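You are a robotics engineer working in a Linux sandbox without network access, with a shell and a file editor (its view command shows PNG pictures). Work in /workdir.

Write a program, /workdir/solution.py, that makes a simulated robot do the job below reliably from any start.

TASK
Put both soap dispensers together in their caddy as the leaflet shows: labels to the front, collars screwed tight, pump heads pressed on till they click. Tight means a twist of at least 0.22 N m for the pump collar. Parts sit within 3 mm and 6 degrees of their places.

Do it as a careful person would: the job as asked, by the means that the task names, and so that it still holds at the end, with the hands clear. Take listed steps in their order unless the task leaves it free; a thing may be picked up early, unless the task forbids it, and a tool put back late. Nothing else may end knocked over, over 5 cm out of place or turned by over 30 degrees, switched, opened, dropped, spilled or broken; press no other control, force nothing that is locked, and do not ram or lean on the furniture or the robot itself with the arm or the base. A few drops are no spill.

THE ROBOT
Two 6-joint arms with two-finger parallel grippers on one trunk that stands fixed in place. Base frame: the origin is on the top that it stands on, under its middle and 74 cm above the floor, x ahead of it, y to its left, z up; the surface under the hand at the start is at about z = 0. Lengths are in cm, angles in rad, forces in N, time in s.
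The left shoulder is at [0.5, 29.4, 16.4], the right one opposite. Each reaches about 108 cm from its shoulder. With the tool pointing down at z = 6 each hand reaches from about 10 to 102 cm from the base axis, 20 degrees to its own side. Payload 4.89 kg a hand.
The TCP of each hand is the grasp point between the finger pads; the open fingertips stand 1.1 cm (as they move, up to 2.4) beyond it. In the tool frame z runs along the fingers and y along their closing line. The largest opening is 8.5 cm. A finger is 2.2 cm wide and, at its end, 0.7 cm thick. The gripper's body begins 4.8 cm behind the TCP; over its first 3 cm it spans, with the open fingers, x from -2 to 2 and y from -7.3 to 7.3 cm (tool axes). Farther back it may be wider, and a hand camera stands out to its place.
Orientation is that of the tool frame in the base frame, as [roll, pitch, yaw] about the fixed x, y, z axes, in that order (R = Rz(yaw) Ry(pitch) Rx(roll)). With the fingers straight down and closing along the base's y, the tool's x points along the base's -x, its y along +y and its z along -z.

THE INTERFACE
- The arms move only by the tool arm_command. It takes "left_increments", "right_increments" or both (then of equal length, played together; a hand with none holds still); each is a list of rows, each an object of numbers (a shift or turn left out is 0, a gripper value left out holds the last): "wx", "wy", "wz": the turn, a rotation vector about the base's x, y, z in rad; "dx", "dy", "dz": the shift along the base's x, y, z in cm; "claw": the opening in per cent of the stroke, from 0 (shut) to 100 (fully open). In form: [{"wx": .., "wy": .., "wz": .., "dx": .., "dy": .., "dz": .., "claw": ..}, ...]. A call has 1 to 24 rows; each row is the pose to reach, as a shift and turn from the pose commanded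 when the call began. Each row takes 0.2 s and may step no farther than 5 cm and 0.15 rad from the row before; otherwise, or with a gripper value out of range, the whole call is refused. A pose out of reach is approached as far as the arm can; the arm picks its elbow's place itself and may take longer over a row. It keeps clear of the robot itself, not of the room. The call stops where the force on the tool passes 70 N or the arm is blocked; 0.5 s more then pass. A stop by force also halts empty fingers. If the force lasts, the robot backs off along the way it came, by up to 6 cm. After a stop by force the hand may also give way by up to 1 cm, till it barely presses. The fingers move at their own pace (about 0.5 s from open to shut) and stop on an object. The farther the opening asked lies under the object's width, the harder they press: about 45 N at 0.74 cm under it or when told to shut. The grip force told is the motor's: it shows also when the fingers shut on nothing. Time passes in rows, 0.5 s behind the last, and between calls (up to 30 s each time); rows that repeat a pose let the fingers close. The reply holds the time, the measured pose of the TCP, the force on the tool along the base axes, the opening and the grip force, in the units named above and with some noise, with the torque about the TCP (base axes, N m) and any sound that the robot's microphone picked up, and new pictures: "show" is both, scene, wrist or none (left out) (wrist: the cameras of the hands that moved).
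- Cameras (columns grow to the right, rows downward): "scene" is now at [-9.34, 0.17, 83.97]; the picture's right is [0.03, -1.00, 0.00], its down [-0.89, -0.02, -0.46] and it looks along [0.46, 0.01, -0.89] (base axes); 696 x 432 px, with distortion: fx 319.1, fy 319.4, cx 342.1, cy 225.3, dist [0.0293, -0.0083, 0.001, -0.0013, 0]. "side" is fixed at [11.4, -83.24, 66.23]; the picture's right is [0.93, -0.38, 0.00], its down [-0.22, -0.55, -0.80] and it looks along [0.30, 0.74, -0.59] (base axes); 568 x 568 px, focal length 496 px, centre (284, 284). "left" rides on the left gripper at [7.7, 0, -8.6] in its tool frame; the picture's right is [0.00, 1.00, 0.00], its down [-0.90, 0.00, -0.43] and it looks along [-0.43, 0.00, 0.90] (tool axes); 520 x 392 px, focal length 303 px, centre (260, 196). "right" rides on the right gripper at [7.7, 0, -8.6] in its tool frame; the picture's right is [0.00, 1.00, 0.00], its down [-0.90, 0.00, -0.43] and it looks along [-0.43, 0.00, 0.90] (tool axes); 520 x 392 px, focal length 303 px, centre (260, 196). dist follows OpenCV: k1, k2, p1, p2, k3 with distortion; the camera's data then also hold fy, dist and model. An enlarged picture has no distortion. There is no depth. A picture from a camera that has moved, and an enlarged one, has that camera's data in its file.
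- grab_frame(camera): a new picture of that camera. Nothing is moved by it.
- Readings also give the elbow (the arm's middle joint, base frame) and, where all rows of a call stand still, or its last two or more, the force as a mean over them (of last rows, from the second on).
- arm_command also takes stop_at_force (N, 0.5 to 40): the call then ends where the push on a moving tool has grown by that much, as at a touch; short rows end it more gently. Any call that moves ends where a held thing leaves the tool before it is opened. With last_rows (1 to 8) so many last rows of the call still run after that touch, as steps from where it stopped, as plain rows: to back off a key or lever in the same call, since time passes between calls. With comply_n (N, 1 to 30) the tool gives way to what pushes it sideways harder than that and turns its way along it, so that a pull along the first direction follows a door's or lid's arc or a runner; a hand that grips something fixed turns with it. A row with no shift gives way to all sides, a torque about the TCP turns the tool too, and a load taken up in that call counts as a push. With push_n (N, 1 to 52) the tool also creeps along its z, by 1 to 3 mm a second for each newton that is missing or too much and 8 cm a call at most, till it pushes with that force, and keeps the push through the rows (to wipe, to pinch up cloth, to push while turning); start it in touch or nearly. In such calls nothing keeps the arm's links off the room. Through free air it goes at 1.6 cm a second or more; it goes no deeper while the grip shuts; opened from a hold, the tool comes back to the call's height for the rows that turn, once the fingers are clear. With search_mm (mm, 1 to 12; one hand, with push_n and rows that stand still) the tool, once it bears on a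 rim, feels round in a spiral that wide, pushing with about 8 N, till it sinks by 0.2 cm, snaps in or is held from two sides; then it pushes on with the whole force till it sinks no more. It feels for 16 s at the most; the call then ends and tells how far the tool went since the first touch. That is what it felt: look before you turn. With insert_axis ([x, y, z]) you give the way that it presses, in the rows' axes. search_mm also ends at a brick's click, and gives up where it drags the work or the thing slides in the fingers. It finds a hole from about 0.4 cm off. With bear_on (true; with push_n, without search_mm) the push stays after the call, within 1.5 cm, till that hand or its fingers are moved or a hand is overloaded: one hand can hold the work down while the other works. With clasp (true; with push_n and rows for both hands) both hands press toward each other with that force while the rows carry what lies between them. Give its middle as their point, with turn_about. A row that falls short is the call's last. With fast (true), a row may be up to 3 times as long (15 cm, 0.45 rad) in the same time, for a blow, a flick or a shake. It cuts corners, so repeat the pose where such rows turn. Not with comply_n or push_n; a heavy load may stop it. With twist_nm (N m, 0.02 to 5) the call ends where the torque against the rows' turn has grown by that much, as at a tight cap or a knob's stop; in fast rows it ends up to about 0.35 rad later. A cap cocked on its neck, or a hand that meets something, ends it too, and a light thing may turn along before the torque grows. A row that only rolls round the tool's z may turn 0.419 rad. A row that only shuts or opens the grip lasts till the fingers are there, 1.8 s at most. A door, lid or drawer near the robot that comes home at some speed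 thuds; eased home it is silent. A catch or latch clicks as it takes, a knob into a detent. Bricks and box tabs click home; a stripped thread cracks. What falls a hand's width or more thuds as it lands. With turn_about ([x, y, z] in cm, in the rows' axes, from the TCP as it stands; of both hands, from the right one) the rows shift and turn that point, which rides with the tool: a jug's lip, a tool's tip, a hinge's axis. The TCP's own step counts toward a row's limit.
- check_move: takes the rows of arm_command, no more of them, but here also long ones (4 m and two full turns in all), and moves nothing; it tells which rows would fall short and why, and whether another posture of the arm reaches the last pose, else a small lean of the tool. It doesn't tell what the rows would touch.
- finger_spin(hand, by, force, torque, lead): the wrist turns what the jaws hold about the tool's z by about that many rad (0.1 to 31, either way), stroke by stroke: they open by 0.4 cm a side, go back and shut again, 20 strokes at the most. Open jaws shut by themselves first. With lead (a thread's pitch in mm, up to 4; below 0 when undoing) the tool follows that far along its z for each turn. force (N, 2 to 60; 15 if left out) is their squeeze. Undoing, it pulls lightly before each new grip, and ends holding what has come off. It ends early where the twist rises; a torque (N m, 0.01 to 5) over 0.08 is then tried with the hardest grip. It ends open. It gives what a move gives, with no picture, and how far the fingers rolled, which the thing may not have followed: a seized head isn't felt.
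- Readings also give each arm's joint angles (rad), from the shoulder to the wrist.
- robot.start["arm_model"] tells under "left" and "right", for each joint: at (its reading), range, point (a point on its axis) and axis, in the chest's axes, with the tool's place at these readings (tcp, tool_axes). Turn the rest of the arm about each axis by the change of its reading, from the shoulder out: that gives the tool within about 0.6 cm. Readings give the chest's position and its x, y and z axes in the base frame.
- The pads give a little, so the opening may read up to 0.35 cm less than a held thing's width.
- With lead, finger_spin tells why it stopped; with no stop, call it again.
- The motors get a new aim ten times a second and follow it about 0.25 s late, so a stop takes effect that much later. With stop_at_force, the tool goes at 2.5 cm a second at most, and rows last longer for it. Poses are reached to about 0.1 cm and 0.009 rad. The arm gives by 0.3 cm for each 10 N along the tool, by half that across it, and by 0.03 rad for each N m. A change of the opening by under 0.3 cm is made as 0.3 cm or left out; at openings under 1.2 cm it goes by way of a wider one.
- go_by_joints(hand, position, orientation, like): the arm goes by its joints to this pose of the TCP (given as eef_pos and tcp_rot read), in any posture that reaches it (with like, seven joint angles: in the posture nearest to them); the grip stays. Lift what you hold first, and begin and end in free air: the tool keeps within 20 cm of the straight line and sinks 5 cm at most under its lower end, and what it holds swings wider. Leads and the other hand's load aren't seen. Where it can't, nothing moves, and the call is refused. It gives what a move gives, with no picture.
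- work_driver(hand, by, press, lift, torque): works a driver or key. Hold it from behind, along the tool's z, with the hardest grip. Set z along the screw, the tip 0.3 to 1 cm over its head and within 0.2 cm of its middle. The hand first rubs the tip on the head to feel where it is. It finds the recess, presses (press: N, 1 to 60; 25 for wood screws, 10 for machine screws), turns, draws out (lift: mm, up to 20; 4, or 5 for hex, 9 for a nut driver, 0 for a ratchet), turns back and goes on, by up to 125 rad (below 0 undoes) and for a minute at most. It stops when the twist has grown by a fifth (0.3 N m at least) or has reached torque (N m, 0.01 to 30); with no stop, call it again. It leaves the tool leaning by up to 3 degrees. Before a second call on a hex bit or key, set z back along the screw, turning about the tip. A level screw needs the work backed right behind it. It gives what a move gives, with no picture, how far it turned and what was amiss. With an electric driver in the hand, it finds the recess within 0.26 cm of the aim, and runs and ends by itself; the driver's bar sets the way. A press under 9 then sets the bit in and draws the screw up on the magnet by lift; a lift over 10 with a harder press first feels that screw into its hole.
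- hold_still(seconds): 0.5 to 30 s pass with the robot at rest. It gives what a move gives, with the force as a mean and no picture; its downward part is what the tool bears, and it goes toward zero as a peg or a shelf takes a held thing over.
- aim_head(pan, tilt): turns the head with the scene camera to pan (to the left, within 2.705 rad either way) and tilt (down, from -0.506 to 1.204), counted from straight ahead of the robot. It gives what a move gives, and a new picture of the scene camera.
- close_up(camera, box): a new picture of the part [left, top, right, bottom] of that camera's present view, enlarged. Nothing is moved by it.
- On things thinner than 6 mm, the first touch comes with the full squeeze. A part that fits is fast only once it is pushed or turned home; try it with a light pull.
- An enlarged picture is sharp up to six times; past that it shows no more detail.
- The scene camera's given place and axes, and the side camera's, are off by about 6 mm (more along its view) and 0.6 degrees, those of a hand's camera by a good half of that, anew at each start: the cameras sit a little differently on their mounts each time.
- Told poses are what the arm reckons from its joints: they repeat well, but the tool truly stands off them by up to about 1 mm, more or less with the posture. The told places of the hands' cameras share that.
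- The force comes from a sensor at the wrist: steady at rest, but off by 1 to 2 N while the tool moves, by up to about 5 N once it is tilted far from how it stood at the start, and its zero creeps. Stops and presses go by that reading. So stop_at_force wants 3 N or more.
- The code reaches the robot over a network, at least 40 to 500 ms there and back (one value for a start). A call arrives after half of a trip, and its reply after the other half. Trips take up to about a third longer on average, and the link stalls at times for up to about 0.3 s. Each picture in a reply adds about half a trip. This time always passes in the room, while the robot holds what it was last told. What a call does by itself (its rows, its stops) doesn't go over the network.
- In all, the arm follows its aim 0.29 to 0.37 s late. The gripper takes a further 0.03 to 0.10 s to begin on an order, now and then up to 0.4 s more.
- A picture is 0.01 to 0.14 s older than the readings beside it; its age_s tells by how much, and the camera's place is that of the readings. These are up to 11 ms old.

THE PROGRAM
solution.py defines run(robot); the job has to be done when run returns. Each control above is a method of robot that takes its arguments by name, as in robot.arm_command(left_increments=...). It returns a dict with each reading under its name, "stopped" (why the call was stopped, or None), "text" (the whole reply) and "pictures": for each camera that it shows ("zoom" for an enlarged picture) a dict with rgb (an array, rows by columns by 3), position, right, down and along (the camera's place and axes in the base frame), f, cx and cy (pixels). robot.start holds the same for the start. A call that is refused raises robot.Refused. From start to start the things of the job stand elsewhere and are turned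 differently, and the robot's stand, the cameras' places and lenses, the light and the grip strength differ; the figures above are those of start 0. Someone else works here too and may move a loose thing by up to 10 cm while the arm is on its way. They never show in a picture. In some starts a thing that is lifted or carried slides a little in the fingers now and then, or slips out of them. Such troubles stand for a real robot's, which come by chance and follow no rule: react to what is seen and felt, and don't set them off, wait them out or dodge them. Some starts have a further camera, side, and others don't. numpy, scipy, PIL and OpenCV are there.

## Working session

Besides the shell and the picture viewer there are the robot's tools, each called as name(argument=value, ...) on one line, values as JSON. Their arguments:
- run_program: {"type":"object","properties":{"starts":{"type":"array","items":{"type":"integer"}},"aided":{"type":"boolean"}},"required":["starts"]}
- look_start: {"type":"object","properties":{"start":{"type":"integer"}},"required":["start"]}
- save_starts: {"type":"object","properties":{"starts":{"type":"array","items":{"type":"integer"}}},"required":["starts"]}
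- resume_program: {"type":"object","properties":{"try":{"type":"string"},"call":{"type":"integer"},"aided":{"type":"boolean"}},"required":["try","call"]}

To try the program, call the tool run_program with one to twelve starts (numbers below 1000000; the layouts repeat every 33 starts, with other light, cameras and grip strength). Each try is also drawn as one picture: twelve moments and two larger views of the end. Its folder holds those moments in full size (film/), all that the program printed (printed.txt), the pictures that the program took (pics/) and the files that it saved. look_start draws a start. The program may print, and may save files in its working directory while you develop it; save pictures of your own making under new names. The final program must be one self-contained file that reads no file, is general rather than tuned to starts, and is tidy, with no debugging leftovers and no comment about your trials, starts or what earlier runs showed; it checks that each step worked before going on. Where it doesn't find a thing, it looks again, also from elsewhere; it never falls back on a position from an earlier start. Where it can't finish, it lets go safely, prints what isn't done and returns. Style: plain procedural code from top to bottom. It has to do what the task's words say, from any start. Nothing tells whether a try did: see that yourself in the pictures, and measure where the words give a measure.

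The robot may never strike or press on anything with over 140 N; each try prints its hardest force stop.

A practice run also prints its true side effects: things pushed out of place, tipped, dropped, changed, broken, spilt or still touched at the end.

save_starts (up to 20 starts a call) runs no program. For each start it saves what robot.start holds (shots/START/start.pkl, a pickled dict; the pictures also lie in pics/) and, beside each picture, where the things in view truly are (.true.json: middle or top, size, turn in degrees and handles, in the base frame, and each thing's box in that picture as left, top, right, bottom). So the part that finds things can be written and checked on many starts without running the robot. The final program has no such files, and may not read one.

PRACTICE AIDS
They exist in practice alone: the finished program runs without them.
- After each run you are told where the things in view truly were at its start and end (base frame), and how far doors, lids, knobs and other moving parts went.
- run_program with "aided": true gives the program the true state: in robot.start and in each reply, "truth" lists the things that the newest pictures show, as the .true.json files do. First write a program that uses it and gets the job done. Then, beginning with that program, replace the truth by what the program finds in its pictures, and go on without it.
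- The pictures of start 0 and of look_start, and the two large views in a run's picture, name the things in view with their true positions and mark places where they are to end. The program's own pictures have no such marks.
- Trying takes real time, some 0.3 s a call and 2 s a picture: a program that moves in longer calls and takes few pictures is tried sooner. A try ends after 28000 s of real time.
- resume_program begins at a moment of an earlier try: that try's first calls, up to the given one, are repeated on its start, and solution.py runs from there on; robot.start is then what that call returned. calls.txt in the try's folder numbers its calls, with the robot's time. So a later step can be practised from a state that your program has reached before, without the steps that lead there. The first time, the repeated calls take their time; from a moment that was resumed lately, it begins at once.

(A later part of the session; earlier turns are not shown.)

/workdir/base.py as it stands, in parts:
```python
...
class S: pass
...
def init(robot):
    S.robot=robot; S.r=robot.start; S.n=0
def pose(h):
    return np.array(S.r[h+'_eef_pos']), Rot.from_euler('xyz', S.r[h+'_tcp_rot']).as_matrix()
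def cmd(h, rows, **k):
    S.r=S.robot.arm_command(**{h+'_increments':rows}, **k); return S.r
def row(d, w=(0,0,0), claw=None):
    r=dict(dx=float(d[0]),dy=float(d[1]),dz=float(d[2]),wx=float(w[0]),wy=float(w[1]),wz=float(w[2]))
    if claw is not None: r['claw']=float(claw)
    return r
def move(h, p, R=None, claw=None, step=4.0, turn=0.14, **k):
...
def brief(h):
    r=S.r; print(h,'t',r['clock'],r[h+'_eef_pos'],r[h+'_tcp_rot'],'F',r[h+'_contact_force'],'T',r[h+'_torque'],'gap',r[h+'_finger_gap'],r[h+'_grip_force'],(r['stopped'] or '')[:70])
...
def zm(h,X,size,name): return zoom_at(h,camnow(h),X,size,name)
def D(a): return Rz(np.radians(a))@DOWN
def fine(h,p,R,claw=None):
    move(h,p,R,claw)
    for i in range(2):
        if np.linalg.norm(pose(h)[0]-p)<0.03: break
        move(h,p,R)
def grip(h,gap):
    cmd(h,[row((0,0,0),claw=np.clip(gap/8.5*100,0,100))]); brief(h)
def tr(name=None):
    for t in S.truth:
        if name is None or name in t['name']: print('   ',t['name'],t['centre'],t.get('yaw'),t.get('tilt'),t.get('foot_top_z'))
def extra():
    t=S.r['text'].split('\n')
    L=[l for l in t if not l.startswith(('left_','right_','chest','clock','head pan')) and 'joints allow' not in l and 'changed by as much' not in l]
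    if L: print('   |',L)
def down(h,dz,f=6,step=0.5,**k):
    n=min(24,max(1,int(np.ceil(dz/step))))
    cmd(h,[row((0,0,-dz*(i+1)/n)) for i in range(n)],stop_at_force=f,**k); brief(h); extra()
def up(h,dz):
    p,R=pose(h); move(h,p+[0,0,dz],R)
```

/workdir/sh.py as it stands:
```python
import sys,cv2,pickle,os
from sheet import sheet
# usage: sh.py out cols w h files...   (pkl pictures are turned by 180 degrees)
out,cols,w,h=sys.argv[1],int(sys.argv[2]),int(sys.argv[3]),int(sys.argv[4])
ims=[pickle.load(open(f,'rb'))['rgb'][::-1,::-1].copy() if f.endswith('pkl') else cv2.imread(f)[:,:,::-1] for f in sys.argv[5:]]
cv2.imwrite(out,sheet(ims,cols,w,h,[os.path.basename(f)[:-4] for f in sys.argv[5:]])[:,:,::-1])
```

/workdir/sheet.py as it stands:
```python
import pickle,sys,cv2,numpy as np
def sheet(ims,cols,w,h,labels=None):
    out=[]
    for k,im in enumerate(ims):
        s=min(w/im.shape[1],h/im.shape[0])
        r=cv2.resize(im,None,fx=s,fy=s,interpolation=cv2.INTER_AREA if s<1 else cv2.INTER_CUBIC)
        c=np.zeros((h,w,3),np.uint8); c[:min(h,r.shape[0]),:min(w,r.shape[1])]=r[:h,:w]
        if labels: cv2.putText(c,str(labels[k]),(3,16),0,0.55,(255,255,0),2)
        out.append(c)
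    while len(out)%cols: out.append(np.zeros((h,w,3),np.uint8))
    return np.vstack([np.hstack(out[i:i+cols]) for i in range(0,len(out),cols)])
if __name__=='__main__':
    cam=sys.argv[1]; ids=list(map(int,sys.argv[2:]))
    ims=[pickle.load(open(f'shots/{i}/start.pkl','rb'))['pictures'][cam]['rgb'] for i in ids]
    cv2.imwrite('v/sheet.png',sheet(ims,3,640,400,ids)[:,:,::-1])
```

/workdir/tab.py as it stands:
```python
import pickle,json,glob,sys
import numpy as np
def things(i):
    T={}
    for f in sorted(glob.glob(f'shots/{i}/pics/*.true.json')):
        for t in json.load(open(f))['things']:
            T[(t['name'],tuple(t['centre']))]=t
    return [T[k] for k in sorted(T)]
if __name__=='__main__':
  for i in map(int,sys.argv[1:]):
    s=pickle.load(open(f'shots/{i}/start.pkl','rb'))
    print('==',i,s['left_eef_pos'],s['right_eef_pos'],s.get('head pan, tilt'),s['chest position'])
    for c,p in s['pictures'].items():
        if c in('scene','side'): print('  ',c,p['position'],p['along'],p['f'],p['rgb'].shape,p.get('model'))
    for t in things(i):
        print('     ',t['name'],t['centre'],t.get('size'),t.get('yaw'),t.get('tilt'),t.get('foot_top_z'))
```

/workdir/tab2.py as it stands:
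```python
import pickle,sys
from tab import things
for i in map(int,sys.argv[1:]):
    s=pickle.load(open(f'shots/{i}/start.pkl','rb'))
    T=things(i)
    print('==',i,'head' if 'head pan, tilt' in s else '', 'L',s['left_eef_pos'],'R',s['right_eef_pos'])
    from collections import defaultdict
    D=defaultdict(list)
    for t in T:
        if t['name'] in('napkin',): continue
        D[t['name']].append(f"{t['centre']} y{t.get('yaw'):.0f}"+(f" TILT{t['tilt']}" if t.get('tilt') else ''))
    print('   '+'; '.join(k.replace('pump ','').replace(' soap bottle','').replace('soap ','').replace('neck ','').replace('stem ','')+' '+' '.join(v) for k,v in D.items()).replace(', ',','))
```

View /workdir/v/a.png

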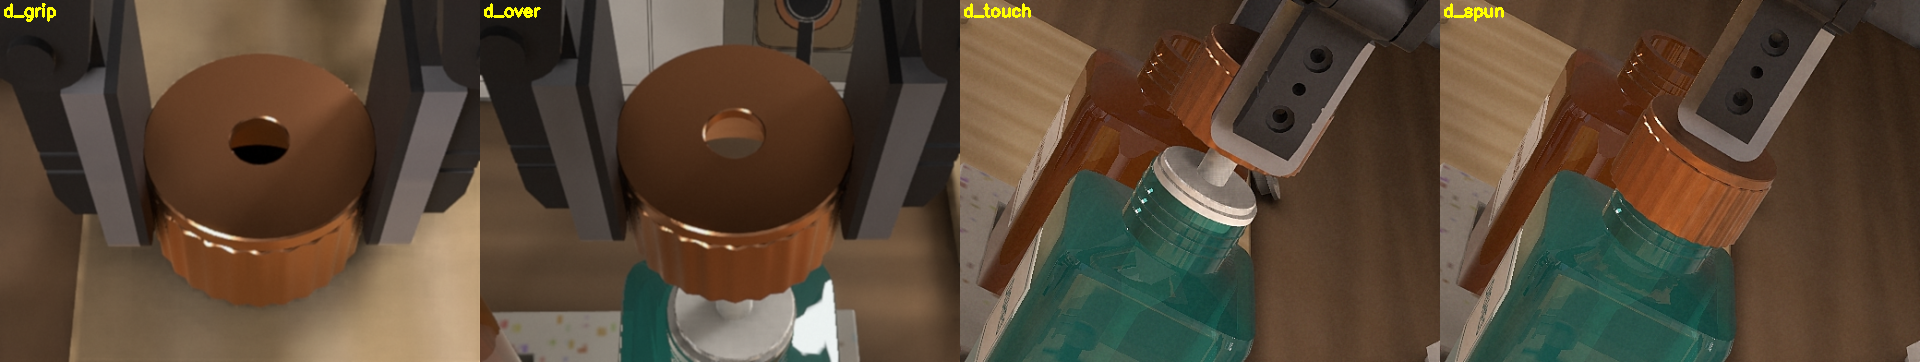

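```bash
cd /workdir; cat > e6.py <<'E'
def run(robot):
    init(robot); h='left'
    S.r=robot.hold_still(seconds=0.5)
    T=np.array([34.05,5.38,0])
    grip(h,4.5)
    p,R=pose('right'); move('right',p+[15,-20,5],R)
    fine(h,T+[0,0,14.3],D(0)); 
    S.r=robot.finger_spin(hand=h,by=25,force=20,torque=0.3,lead=3); brief(h); extra()
    zm(h,T+[0,0,12],6,'d_spun');tr('collar');tr('caddy');tr('bottle')
    p,R=pose(h); grip(h,4.5); fine(h,T+[0,0,13.6],D(0)); grip(h,0)
    cmd(h,[row((0,0,0),(0,0,-0.03*(i+1))) for i in range(12)],twist_nm=0.25); brief(h); extra()
    zm(h,T+[0,0,12],6,'d_tight');tr('collar');tr('caddy');tr('bottle')
    grip(h,4.5); up(h,6)
    zm(h,T+[0,0,13],6,'d_done')
    x,y=20.1,-2.7
    move(h,[x,y,22],D(0),30)
    fine(h,[x,y,2.7],D(0)); grip(h,0.9); zm(h,[x,y,0.8],4,'e_grip'); tr('sleeve')
    move(h,[x,y,22],D(0)); move(h,T+[0,0,22],D(0)); fine(h,T+[0,0,19],D(0)); zm(h,T+[0,0,16],6,'e_over');tr('sleeve')
    down(h,4,f=4); zm(h,T+[0,0,14],5,'e_touch');tr('sleeve')
    grip(h,2.6); up(h,6); zm(h,T+[0,0,14],5,'e_done');tr('sleeve')
    x,y=36.0,-10.5
    move(h,[x,y,24],D(0),45)
    fine(h,[x,y,4.25],D(0)); grip(h,0); zm(h,[x-1,y,3],7,'f_grip'); tr('head')
    move(h,[x,y,24],D(0)); move(h,T+[0,0,24],D(0)); fine(h,T+[0,0,19.6],D(0)); zm(h,T+[0,0,17],7,'f_over');tr('head')
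    down(h,3,f=4,step=0.25); zm(h,T+[0,0,16],5,'f_touch');tr('head')
    for i in range(7):
        cmd(h,[row((0,0,-0.15))]); brief(h); extra()
        if S.r[h+'_contact_force'][2]>35: break
    zm(h,T+[0,0,16],5,'f_push');tr('head')
    grip(h,4); up(h,6); zm(h,T+[0,0,15],7,'f_done');tr()
E
cat base.py e6.py > solution.py
```

```text
(no output)
```

resume_program(try="009_start1", call=111, aided=true)

```text
start 1: the program ran to its end; ended at 301 s after 60 calls; force stops 0; side effects: none; picture: runs/010_start1/film.png
truly, at the start (base frame, cm): soap caddy middle [34.0, 10.0, 1.8], turned -90.0 degrees; hand soap bottle middle [19.6, 5.2, 5.7], turned -55.0 degrees; neck seal middle [43.2, 38.1, 0.9], turned 110.0 degrees; pump insert middle [43.5, -10.5, 8.1], turned -90.0 degrees; stem sleeve middle [20.1, -2.7, 0.6], turned 57.0 degrees; dish soap bottle middle [34.3, 25.9, 6.7], turned -7.0 degrees; neck seal middle [44.6, 14.6, 0.4], turned 87.0 degrees; pump insert middle [43.5, -19.5, 8.1], turned -90.0 degrees; stem sleeve middle [33.0, -2.4, 0.6], turned -60.0 degrees; pump collar middle [28.0, -7.0, 2.0], turned -90.0 degrees; pump head middle [34.6, -10.5, 2.1], turned -90.0 degrees; pump collar middle [26.8, -22.2, 2.0], turned -109.0 degrees; pump head middle [34.6, -19.5, 2.1], turned -90.0 degrees; leaflet middle [59.8, 8.0, 13.3], turned -93.0 degrees; bottle board middle [32.4, 32.3, 0.7], turned -91.0 degrees; pump board middle [36.0, -15.0, 5.7], turned -90.0 degrees
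truly, at the end (base frame, cm): soap caddy middle [34.0, 10.0, 1.8], turned -90.0 degrees; hand soap bottle middle [34.0, 14.6, 6.5], turned -90.0 degrees; neck seal middle [43.2, 38.1, 0.9], turned 110.0 degrees; pump insert middle [33.9, 5.4, 9.0], turned -89.0 degrees; stem sleeve middle [20.1, -2.7, 0.6], turned 57.0 degrees; dish soap bottle middle [34.0, 5.4, 6.5], turned -90.0 degrees; neck seal middle [33.9, 5.4, 11.9], turned 179.0 degrees; pump insert middle [43.5, -19.5, 8.1], turned -90.0 degrees; stem sleeve middle [33.0, -2.4, 0.6], turned -60.0 degrees; pump collar middle [34.0, 5.4, 11.8], turned 74.0 degrees; pump head middle [34.6, -10.5, 2.1], turned -90.0 degrees; pump collar middle [26.8, -22.2, 2.0], turned -109.0 degrees; pump head middle [34.6, -19.5, 2.1], turned -90.0 degrees; napkin middle [37.2, -43.3, 2.7], its own corners [[41.1, -43.1, 0.6], [45.0, -49.4, 2.5], [28.7, -56.2, 0.7], [29.4, -31.4, 4.4]], 36% lying open; linen basket middle [37.0, -45.5, 3.3], turned -90.0 degrees; pump board middle [36.0, -15.0, 5.7], turned -90.0 degrees
rm can: row 1 (row 1: joint 6 at its end (1 is at the shoulder); short by 0.3 cm and 0.14 rad)', 'stops so far: 1']
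    pump head [34.6, -10.5, 2.1] -90.0 0 [1.0, 3.2]
    pump head [34.6, -19.5, 2.1] -90.0 0 [1.0, 3.2]
left t 290.1 [32.44, 3.31, 20.25] [-3.084, -0.004, -0.625] F [0.1, 0.1, -0.3] T [-0.01, 0.01, 0.0] gap 0.0 21.9 
   | ['stops so far: 1']
    pump head [34.6, -10.5, 2.1] -90.0 0 [1.0, 3.2]
    pump head [34.6, -19.5, 2.1] -90.0 0 [1.0, 3.2]
left t 291.3 [32.45, 3.31, 20.14] [-3.084, -0.004, -0.625] F [-0.2, 0.0, 0.3] T [0.01, -0.02, 0.01] gap 0.0 21.9 
   | ['stops so far: 1']
left t 292.4 [32.46, 3.3, 19.97] [-3.084, -0.004, -0.625] F [-0.2, -0.5, 0.6] T [0.05, -0.01, 0.01] gap 0.0 22.0 
   | ['stops so far: 1']
left t 293.4 [32.47, 3.29, 19.85] [-3.084, -0.004, -0.625] F [-0.1, -0.3, 0.9] T [0.03, -0.01, 0.01] gap 0.0 22.0 
   | ['stops so far: 1']
left t 294.4 [32.44, 3.3, 19.67] [-3.084, -0.004, -0.625] F [0.6, -0.9, 0.6] T [0.12, 0.11, 0.01] gap 0.0 22.4 
   | ['stops so far: 1']
left t 295.5 [32.47, 3.3, 19.55] [-3.084, -0.004, -0.625] F [0.7, -0.1, 0.5] T [0.01, 0.12, 0.02] gap 0.0 22.1 
   | ['stops so far: 1']
left t 296.5 [32.47, 3.3, 19.37] [-3.084, -0.004, -0.625] F [0.7, -0.5, 1.1] T [0.06, 0.13, 0.02] gap 0.0 21.9 
   | ['stops so far: 1']
left t 297.6 [32.46, 3.31, 19.26] [-3.084, -0.004, -0.625] F [1.0, -0.5, 0.8] T [0.05, 0.16, 0.02] gap 0.0 22.0 
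   | ['stops so far: 1']
    pump head [34.6, -10.5, 2.1] -90.0 0 [1.0, 3.2]
    pump head [34.6, -19.5, 2.1] -90.0 0 [1.0, 3.2]
left t 299.1 [32.46, 3.31, 19.26] [-3.084, -0.004, -0.625] F [1.1, -0.6, 0.7] T [0.08, 0.18, 0.03] gap 4.0 0.1 
    soap caddy [34.0, 10.0, 1.8] -90.0 0 [0.0, 3.6]
    hand soap bottle [34.0, 14.6, 6.5] -90.0 0 [0.8, 12.1]
    neck seal [43.2, 38.1, 0.9] 110.0 44 [-0.6, 2.5]
    pump insert [33.9, 5.4, 9.0] -89.0 0 [2.3, 15.7]
    stem sleeve [20.1, -2.7, 0.6] 57.0 0 [0.0, 1.2]
    dish soap bottle [34.0, 5.4, 6.5] -90.0 0 [0.8, 12.1]
    neck seal [33.9, 5.4, 11.9] 179.0 0 [11.5, 12.3]
    pump insert [43.5, -19.5, 8.1] -90.0 0 [1.4, 14.8]
    stem sleeve [33.0, -2.4, 0.6] -60.0 0 [0.0, 1.2]
    pump collar [34.0, 5.4, 11.8] 74.0 0 [10.8, 12.8]
    pump head [34.6, -10.5, 2.1] -90.0 0 [1.0, 3.2]
    pump collar [26.8, -22.2, 2.0] -109.0 0 [1.0, 3.0]
    pump head [34.6, -19.5, 2.1] -90.0 0 [1.0, 3.2]
    napkin [37.2, -43.3, 2.7] None None None
    linen basket [37.0, -45.5, 3.3] -90.0 0 [0.0, 6.5]
    pump board [36.0, -15.0, 5.7] -90.0 0 [0.0, 11.4]
```

```bash
cd /workdir; R=$(ls -d runs/* | tail -1); echo $R; head -40 $R/printed.txt; python3 sh.py v/a.png 4 480 362 $(ls -tr $R/*.pkl)
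```

```text
runs/010_start1
left t 173.8 [34.05, 5.39, 16.27] [3.141, 0.002, 2.96] F [-0.1, 0.0, 0.9] T [-0.02, 0.01, 0.0] gap 4.52 0.1 
left t 247.5 [33.92, 5.38, 13.61] [3.142, 0.004, -0.162] F [0.5, -0.1, -0.2] T [0.0, 0.09, 0.0] gap 5.36 0.1 
   | ['stops so far: 1', 'fingers rolled: 19.024', 'strokes: 7']
    pump collar [34.0, 5.4, 11.8] 72.0 0 [10.8, 12.8]
    pump collar [26.8, -22.2, 2.0] -109.0 0 [1.0, 3.0]
    soap caddy [34.0, 10.0, 1.8] -90.0 0 [0.0, 3.6]
    hand soap bottle [34.0, 14.6, 6.5] -90.0 0 [0.8, 12.1]
    dish soap bottle [34.0, 5.4, 6.5] -92.0 0 [0.8, 12.1]
left t 249.1 [33.92, 5.38, 13.61] [3.142, 0.004, -0.162] F [0.3, 0.0, -0.1] T [-0.01, 0.04, 0.0] gap 4.56 0.1 
left t 254.0 [33.81, 5.14, 13.6] [-3.138, 0.004, -0.548] F [1.3, 0.3, 0.7] T [0.03, 0.13, 0.01] gap 3.56 28.9 
left t 255.3 [33.73, 5.04, 13.62] [-3.126, 0.002, -0.555] F [3.3, 1.8, 1.4] T [0.24, -0.08, 0.1] gap 3.56 28.7 
   | ['left hand out of reach, approached as far as the arm can: row 2 (row 2: joint 6 at its end (1 is at the shoulder); short by 0.2 cm and 0.052 rad)', 'stops so far: 1']
    pump collar [33.9, 5.0, 11.9] 73.0 2 [10.8, 13.0]
    pump collar [26.8, -22.2, 2.0] -109.0 0 [1.0, 3.0]
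    soap caddy [34.0, 10.0, 1.8] -90.0 0 [0.0, 3.6]
    hand soap bottle [34.0, 14.6, 6.5] -90.0 0 [0.8, 12.1]
    dish soap bottle [33.9, 5.2, 6.6] -91.0 2 [0.8, 12.3]
left t 257.2 [33.75, 5.04, 13.61] [-3.126, 0.004, -0.557] F [0.6, -0.5, 0.2] T [0.08, 0.1, 0.0] gap 4.56 0.1 
SHORT [33.62  4.86 19.56] [20.1, -2.7, 22]
   | ['left hand out of reach, approached as far as the arm can: row 1 (row 1: joint 6 at its end (1 is at the shoulder); short by 0.7 cm and 0.14 rad)', 'stops so far: 1']
SHORT [33.47  4.74 19.47] [20.1, -2.7, 2.7]
   | ['left hand out of reach, approached as far as the arm can: row 1 (row 1: joint 6 at its end (1 is at the shoulder); short by 1.1 cm and 0.14 rad)', 'stops so far: 1']
SHORT [33.44  4.68 19.47] [20.1, -2.7, 2.7]
   | ['left hand out of reach, approached as far as the arm can: row 1 (row 1: joint 6 at its end (1 is at the shoulder); short by 1.1 cm and 0.14 rad)', 'stops so far: 1']
SHORT [33.27  4.56 19.38] [20.1, -2.7, 2.7]
   | ['left hand out of reach, approached as far as the arm can: row 1 (row 1: joint 6 at its end (1 is at the shoulder); short by 1.1 cm and 0.14 rad)', 'stops so far: 1']
left t 264.3 [33.27, 4.56, 19.38] [-3.126, 0.0, -0.574] F [0.5, -0.3, 0.4] T [0.02, 0.09, 0.0] gap 0.92 0.1 
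    stem sleeve [20.1, -2.7, 0.6] 57.0 0 [0.0, 1.2]
    stem sleeve [33.0, -2.4, 0.6] -60.0 0 [0.0, 1.2]
SHORT [33.13  4.49 19.38] [20.1, -2.7, 22]
   | ['left hand out of reach, approached as far as the arm can: row 1 (row 1: joint 6 at its end (1 is at the shoulder); short by 0.7 cm and 0.14 rad)', 'stops so far: 1']
SHORT [33.12  4.4  19.39] [34.05  5.38 22.  ]
   | ['left hand out of reach, approached as far as the arm can: row 1 (row 1: joint 6 at its end (1 is at the shoulder); short by 0.2 cm and 0.14 rad)', 'stops so far: 1']
SHORT [33.05  4.31 19.37] [34.05  5.38 19.  ]
   | ['left hand out of reach, approached as far as the arm can: row 1 (row 1: joint 6 at its end (1 is at the shoulder); short by 0.2 cm and 0.14 rad)', 'stops so far: 1']
SHORT [32.99  4.2  19.38] [34.05  5.38 19.  ]
   | ['left hand out of reach, approached as far as the arm can: row 1 (row 1: joint 6 at its end (1 is at the shoulder); short by 0.2 cm and 0.122 rad)', 'stops so far: 1']
SHORT [32.99  4.2  19.38] [34.05  5.38 19.  ]
   | ['left hand out of reach, approached as far as the arm can: row 1 (row 1: joint 6 at its end (1 is at the shoulder); short by 0.2 cm and 0.122 rad)', 'stops so far: 1']
    stem sleeve [20.1, -2.7, 0.6] 57.0 0 [0.0, 1.2]
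```

View /workdir/v/a.png

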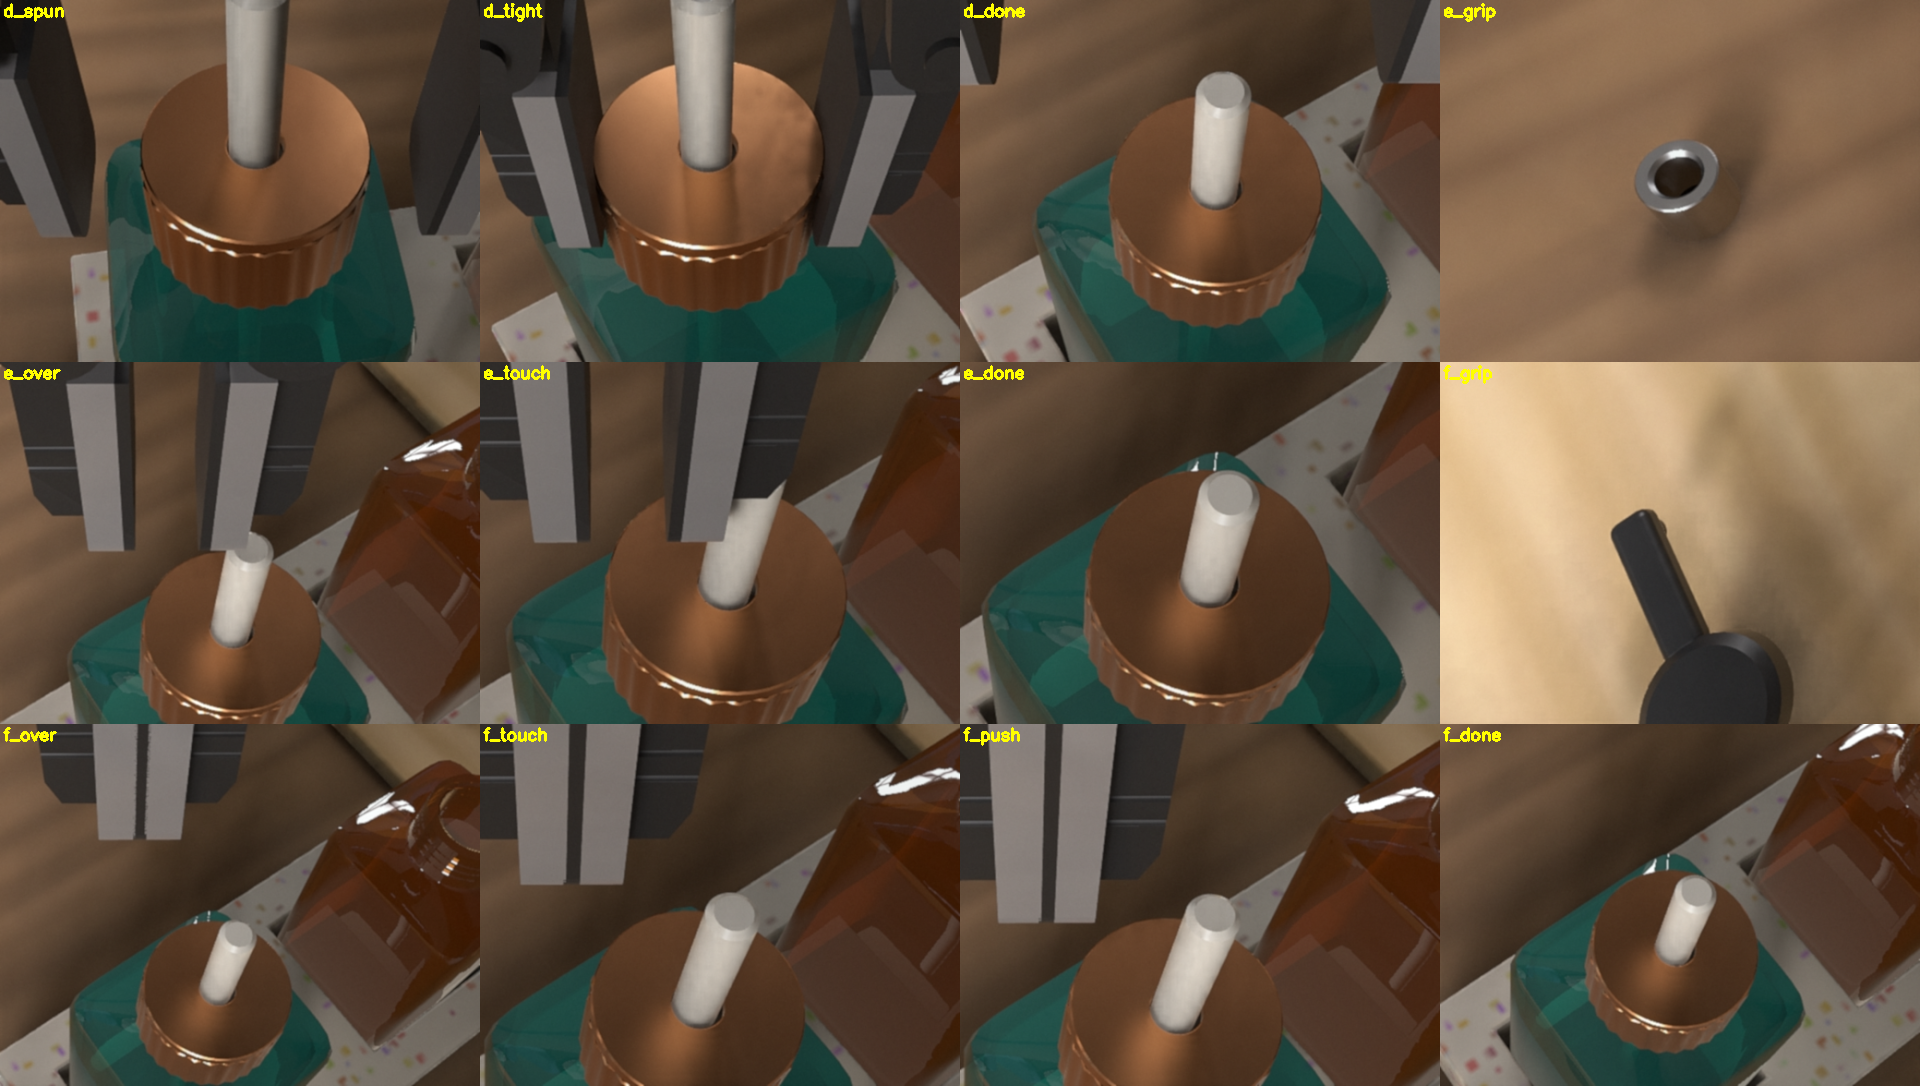

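```bash
cd /workdir
cat > kin.py <<'E'
import numpy as np, cv2, pickle, os, sys, time
from types import SimpleNamespace as Bag
from scipy.spatial.transform import Rotation

S = Bag()
HANDS = ('left', 'right')
UP = np.array([0., 0, 1])
def unit(v):
    v = np.asarray(v, float); return v / np.linalg.norm(v)
def turn(w): return cv2.Rodrigues(np.asarray(w, float))[0]
def rotvec(R): return Rotation.from_matrix(R).as_rotvec()
def frame(p=(0, 0, 0), w=(0, 0, 0)):
    T = np.eye(4); T[:3, :3] = turn(w); T[:3, 3] = p; return T
def inverse(T):
    I = np.eye(4); I[:3, :3] = T[:3, :3].T; I[:3, 3] = -T[:3, :3].T @ T[:3, 3]; return I
def apply(T, P): return np.asarray(P, float) @ T[:3, :3].T + T[:3, 3]
def shifted(T, d):
    T = T.copy(); T[:3, 3] += d; return T
FLIP = frame(w=(0, np.pi, 0))
def downward(p, yaw): return frame(p, (0, 0, yaw)) @ FLIP
MOUNT = frame((7.7, 0, -8.6), (0, -0.445, 0)) @ frame(w=(0, 0, np.pi / 2))
TURNING = [0, 1, 3, 4, 5, 6]
def init(robot):
    S.robot = robot; S.now = robot.start; S.arm = {}; S.truth = {}
    for h in HANDS:
        m = robot.start['arm_model'][h]
        tool = np.eye(4); tool[:3, :3] = np.array(m['tool_axes']).T; tool[:3, 3] = m['tcp']
        chest = np.eye(4); chest[:3, :3] = np.array(robot.start['chest axes']).T; chest[:3, 3] = robot.start['chest position']
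        S.arm[h] = Bag(at=np.array(m['at'])[TURNING], range=np.array(m['range'])[TURNING], point=apply(chest, np.array(m['point'])[TURNING]),
                       axis=np.array(m['axis'])[TURNING] @ chest[:3, :3].T, tool=chest @ tool)
def joints(h): return np.array(S.now[h + '_joint angles'])[TURNING]
def tool(h): return frame(S.now[h + '_eef_pos'], Rotation.from_euler('xyz', S.now[h + '_tcp_rot']).as_rotvec())
def chain(h, q):
    a = S.arm[h]; T = np.eye(4); pts, axes = [], []
    for p, w, d in zip(a.point, a.axis, q - a.at):
        pts.append(apply(T, p)); axes.append(T[:3, :3] @ w)
        J = frame(w=w * d); J[:3, 3] = p - J[:3, :3] @ p
        T = T @ J
    return np.array(pts), np.array(axes), T @ a.tool
def solve(h, T, q):
    q = q.copy()
    for _ in range(40):
        pts, axes, N = chain(h, q)
        e = np.r_[T[:3, 3] - N[:3, 3], 20 * rotvec(T[:3, :3] @ N[:3, :3].T)]
        if np.linalg.norm(e) < 0.01: return q
        J = np.vstack([np.cross(axes, N[:3, 3] - pts).T, 20 * axes.T])
        d = np.linalg.solve(J.T @ J + 0.5 * np.eye(6), J.T @ e)
        q += d * min(1, 0.5 / np.abs(d).max())
    return None
def posture(h, T):
    q = solve(h, T, S.arm[h].at)
    if q is None: return None
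    q[5] = (q[5] + np.pi) % (2 * np.pi) - np.pi
    r = S.arm[h].range
    return q if np.all((q > r[:, 0]) & (q < r[:, 1])) else None
def rows_to(h, poses, claw=None):
    T0 = tool(h); rows = []
    for T in poses:
        v = np.r_[T[:3, 3] - T0[:3, 3], rotvec(T[:3, :3] @ T0[:3, :3].T)]
        rows.append(dict(zip(('dx', 'dy', 'dz', 'wx', 'wy', 'wz'), map(float, v))))
        if claw is not None: rows[-1]['claw'] = float(claw / 8.5 * 100)
    return rows
def send(h, rows, **k):
    S.now = S.robot.arm_command(**{h + '_increments': rows}, **k); return S.now
def between(A, B, step=4.5, angle=0.135):
    w = rotvec(B[:3, :3] @ A[:3, :3].T); d = B[:3, 3] - A[:3, 3]
    n = max(1, int(np.ceil(max(np.linalg.norm(d) / step, np.linalg.norm(w) / angle))))
    out = []
    for s in np.arange(1, n + 1) / n:
        T = frame(A[:3, 3] + s * d); T[:3, :3] = turn(s * w) @ A[:3, :3]; out.append(T)
    return out
def play(h, poses, claw=None, **k):
    for i in range(0, len(poses), 24):
        send(h, rows_to(h, poses[i:i + 24], claw), **k)
        if S.now['stopped']: return False
    ok = np.linalg.norm(tool(h)[:3, 3] - poses[-1][:3, 3]) < 0.5
    if not ok: print('SHORT', tool(h)[:3, 3], poses[-1][:3, 3]); extra()
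    return ok
def line(h, T, claw=None, step=4.5, **k): return play(h, between(tool(h), T, step), claw, **k)
def swing(h, T, claw=None):
    q0, q1 = joints(h), posture(h, T)
    if q1 is None: print('no posture', T[:3, 3]); return False
    for n in range(2, 200):
        P = [tool(h)] + [chain(h, q0 + (q1 - q0) * s)[2] for s in np.arange(1, n) / n] + [T]
        if all(len(between(a, b, 4.7, 0.143)) == 1 for a, b in zip(P, P[1:])): break
    return play(h, P[1:], claw)
def eye_at(eye, at, down):
    a = unit(np.subtract(at, eye)); r = unit(np.cross(down, a))
    C = frame(eye); C[:3, :3] = np.array([r, np.cross(a, r), a]).T
    return C @ inverse(MOUNT)
def snap(h, name, box=None):
    r = S.robot.grab_frame(camera=h) if box is None else S.robot.close_up(camera=h, box=[int(b) for b in box])
    p = dict(r['pictures'][h if box is None else 'zoom'])
    p.update(hand=h, tool=tool(h), gap=S.now[h + '_finger_gap'], q=joints(h), truth=r.get('truth', []))
    for t in p['truth']: S.truth[(t['name'],) + tuple(np.round(t['centre']))] = t
    S.last = p['truth']
    if name: pickle.dump(p, open(name + '.pkl', 'wb'))
    return p
def zm(h, X, size, name):
    x, y, z = apply(inverse(tool(h) @ MOUNT), X); u, v = 260 + 302.6 * x / z, 196 + 302.6 * y / z
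    hh = min(196, max(size * 302.6 / z / 2, 33)); ww = hh * 520 / 392
    u = np.clip(u, ww, 520 - ww); v = np.clip(v, hh, 392 - hh)
    return snap(h, name, [u - ww, v - hh, u + ww, v + hh])
def brief(h):
    r = S.now; print(h, 't', r['clock'], r[h + '_eef_pos'], r[h + '_tcp_rot'], 'F', r[h + '_contact_force'], 'T', r[h + '_torque'], 'gap', r[h + '_finger_gap'], r[h + '_grip_force'], (r['stopped'] or '')[:70]); extra()
def extra():
    L = [l for l in S.now['text'].split('\n') if not l.startswith(('left_', 'right_', 'chest', 'clock', 'head pan', 'stops so far')) and 'joints allow' not in l and 'force on the tool changed by as much' not in l]
    if L: print('   |', L)
def tr(name=None):
    for t in S.last:
        if name is None or name in t['name']: print('   ', t['name'], t['centre'], t.get('yaw'), t.get('tilt'), t.get('foot_top_z'))
def grip(h, gap): send(h, rows_to(h, [tool(h)], gap)); brief(h)
def up(h, dz): line(h, shifted(tool(h), (0, 0, dz)))
def D(x, y, z, a=0): return downward((x, y, z), np.radians(a))
E
cat > e7.py <<'E'
def run(robot):
    init(robot)
    print([np.round(chain(h,joints(h))[2][:3,3]-tool(h)[:3,3],2) for h in HANDS])
    for h in HANDS: up(h,8)
    for h,sg in (('left',1),('right',-1)):
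        swing(h,eye_at((40,sg*40,46),(40,sg*40,0),(1,0,0))); brief(h)
    for h,ys in (('left',(44,26,8)),('right',(-10,-28))):
        for y in ys:
            swing(h,eye_at((40,y,46),(40,y,0),(1,0,0))); brief(h)
            print(np.round(chain(h,joints(h))[2][:3,3]-tool(h)[:3,3],2))
            snap(h,f's_{h}_{y}')
        snap(h,f'f_{h}_a',(40,232,200,352)); snap(h,f'f_{h}_b',(320,232,480,352))
        swing(h,eye_at((40,ys[0]+(0 if h=='left' else -30),46),(40,ys[0]+(0 if h=='left' else -30),0),(1,0,0)))
    pickle.dump(S.truth,open('truth.p','wb'))
E
cat kin.py e7.py > solution.py
```

```text
(no output)
```

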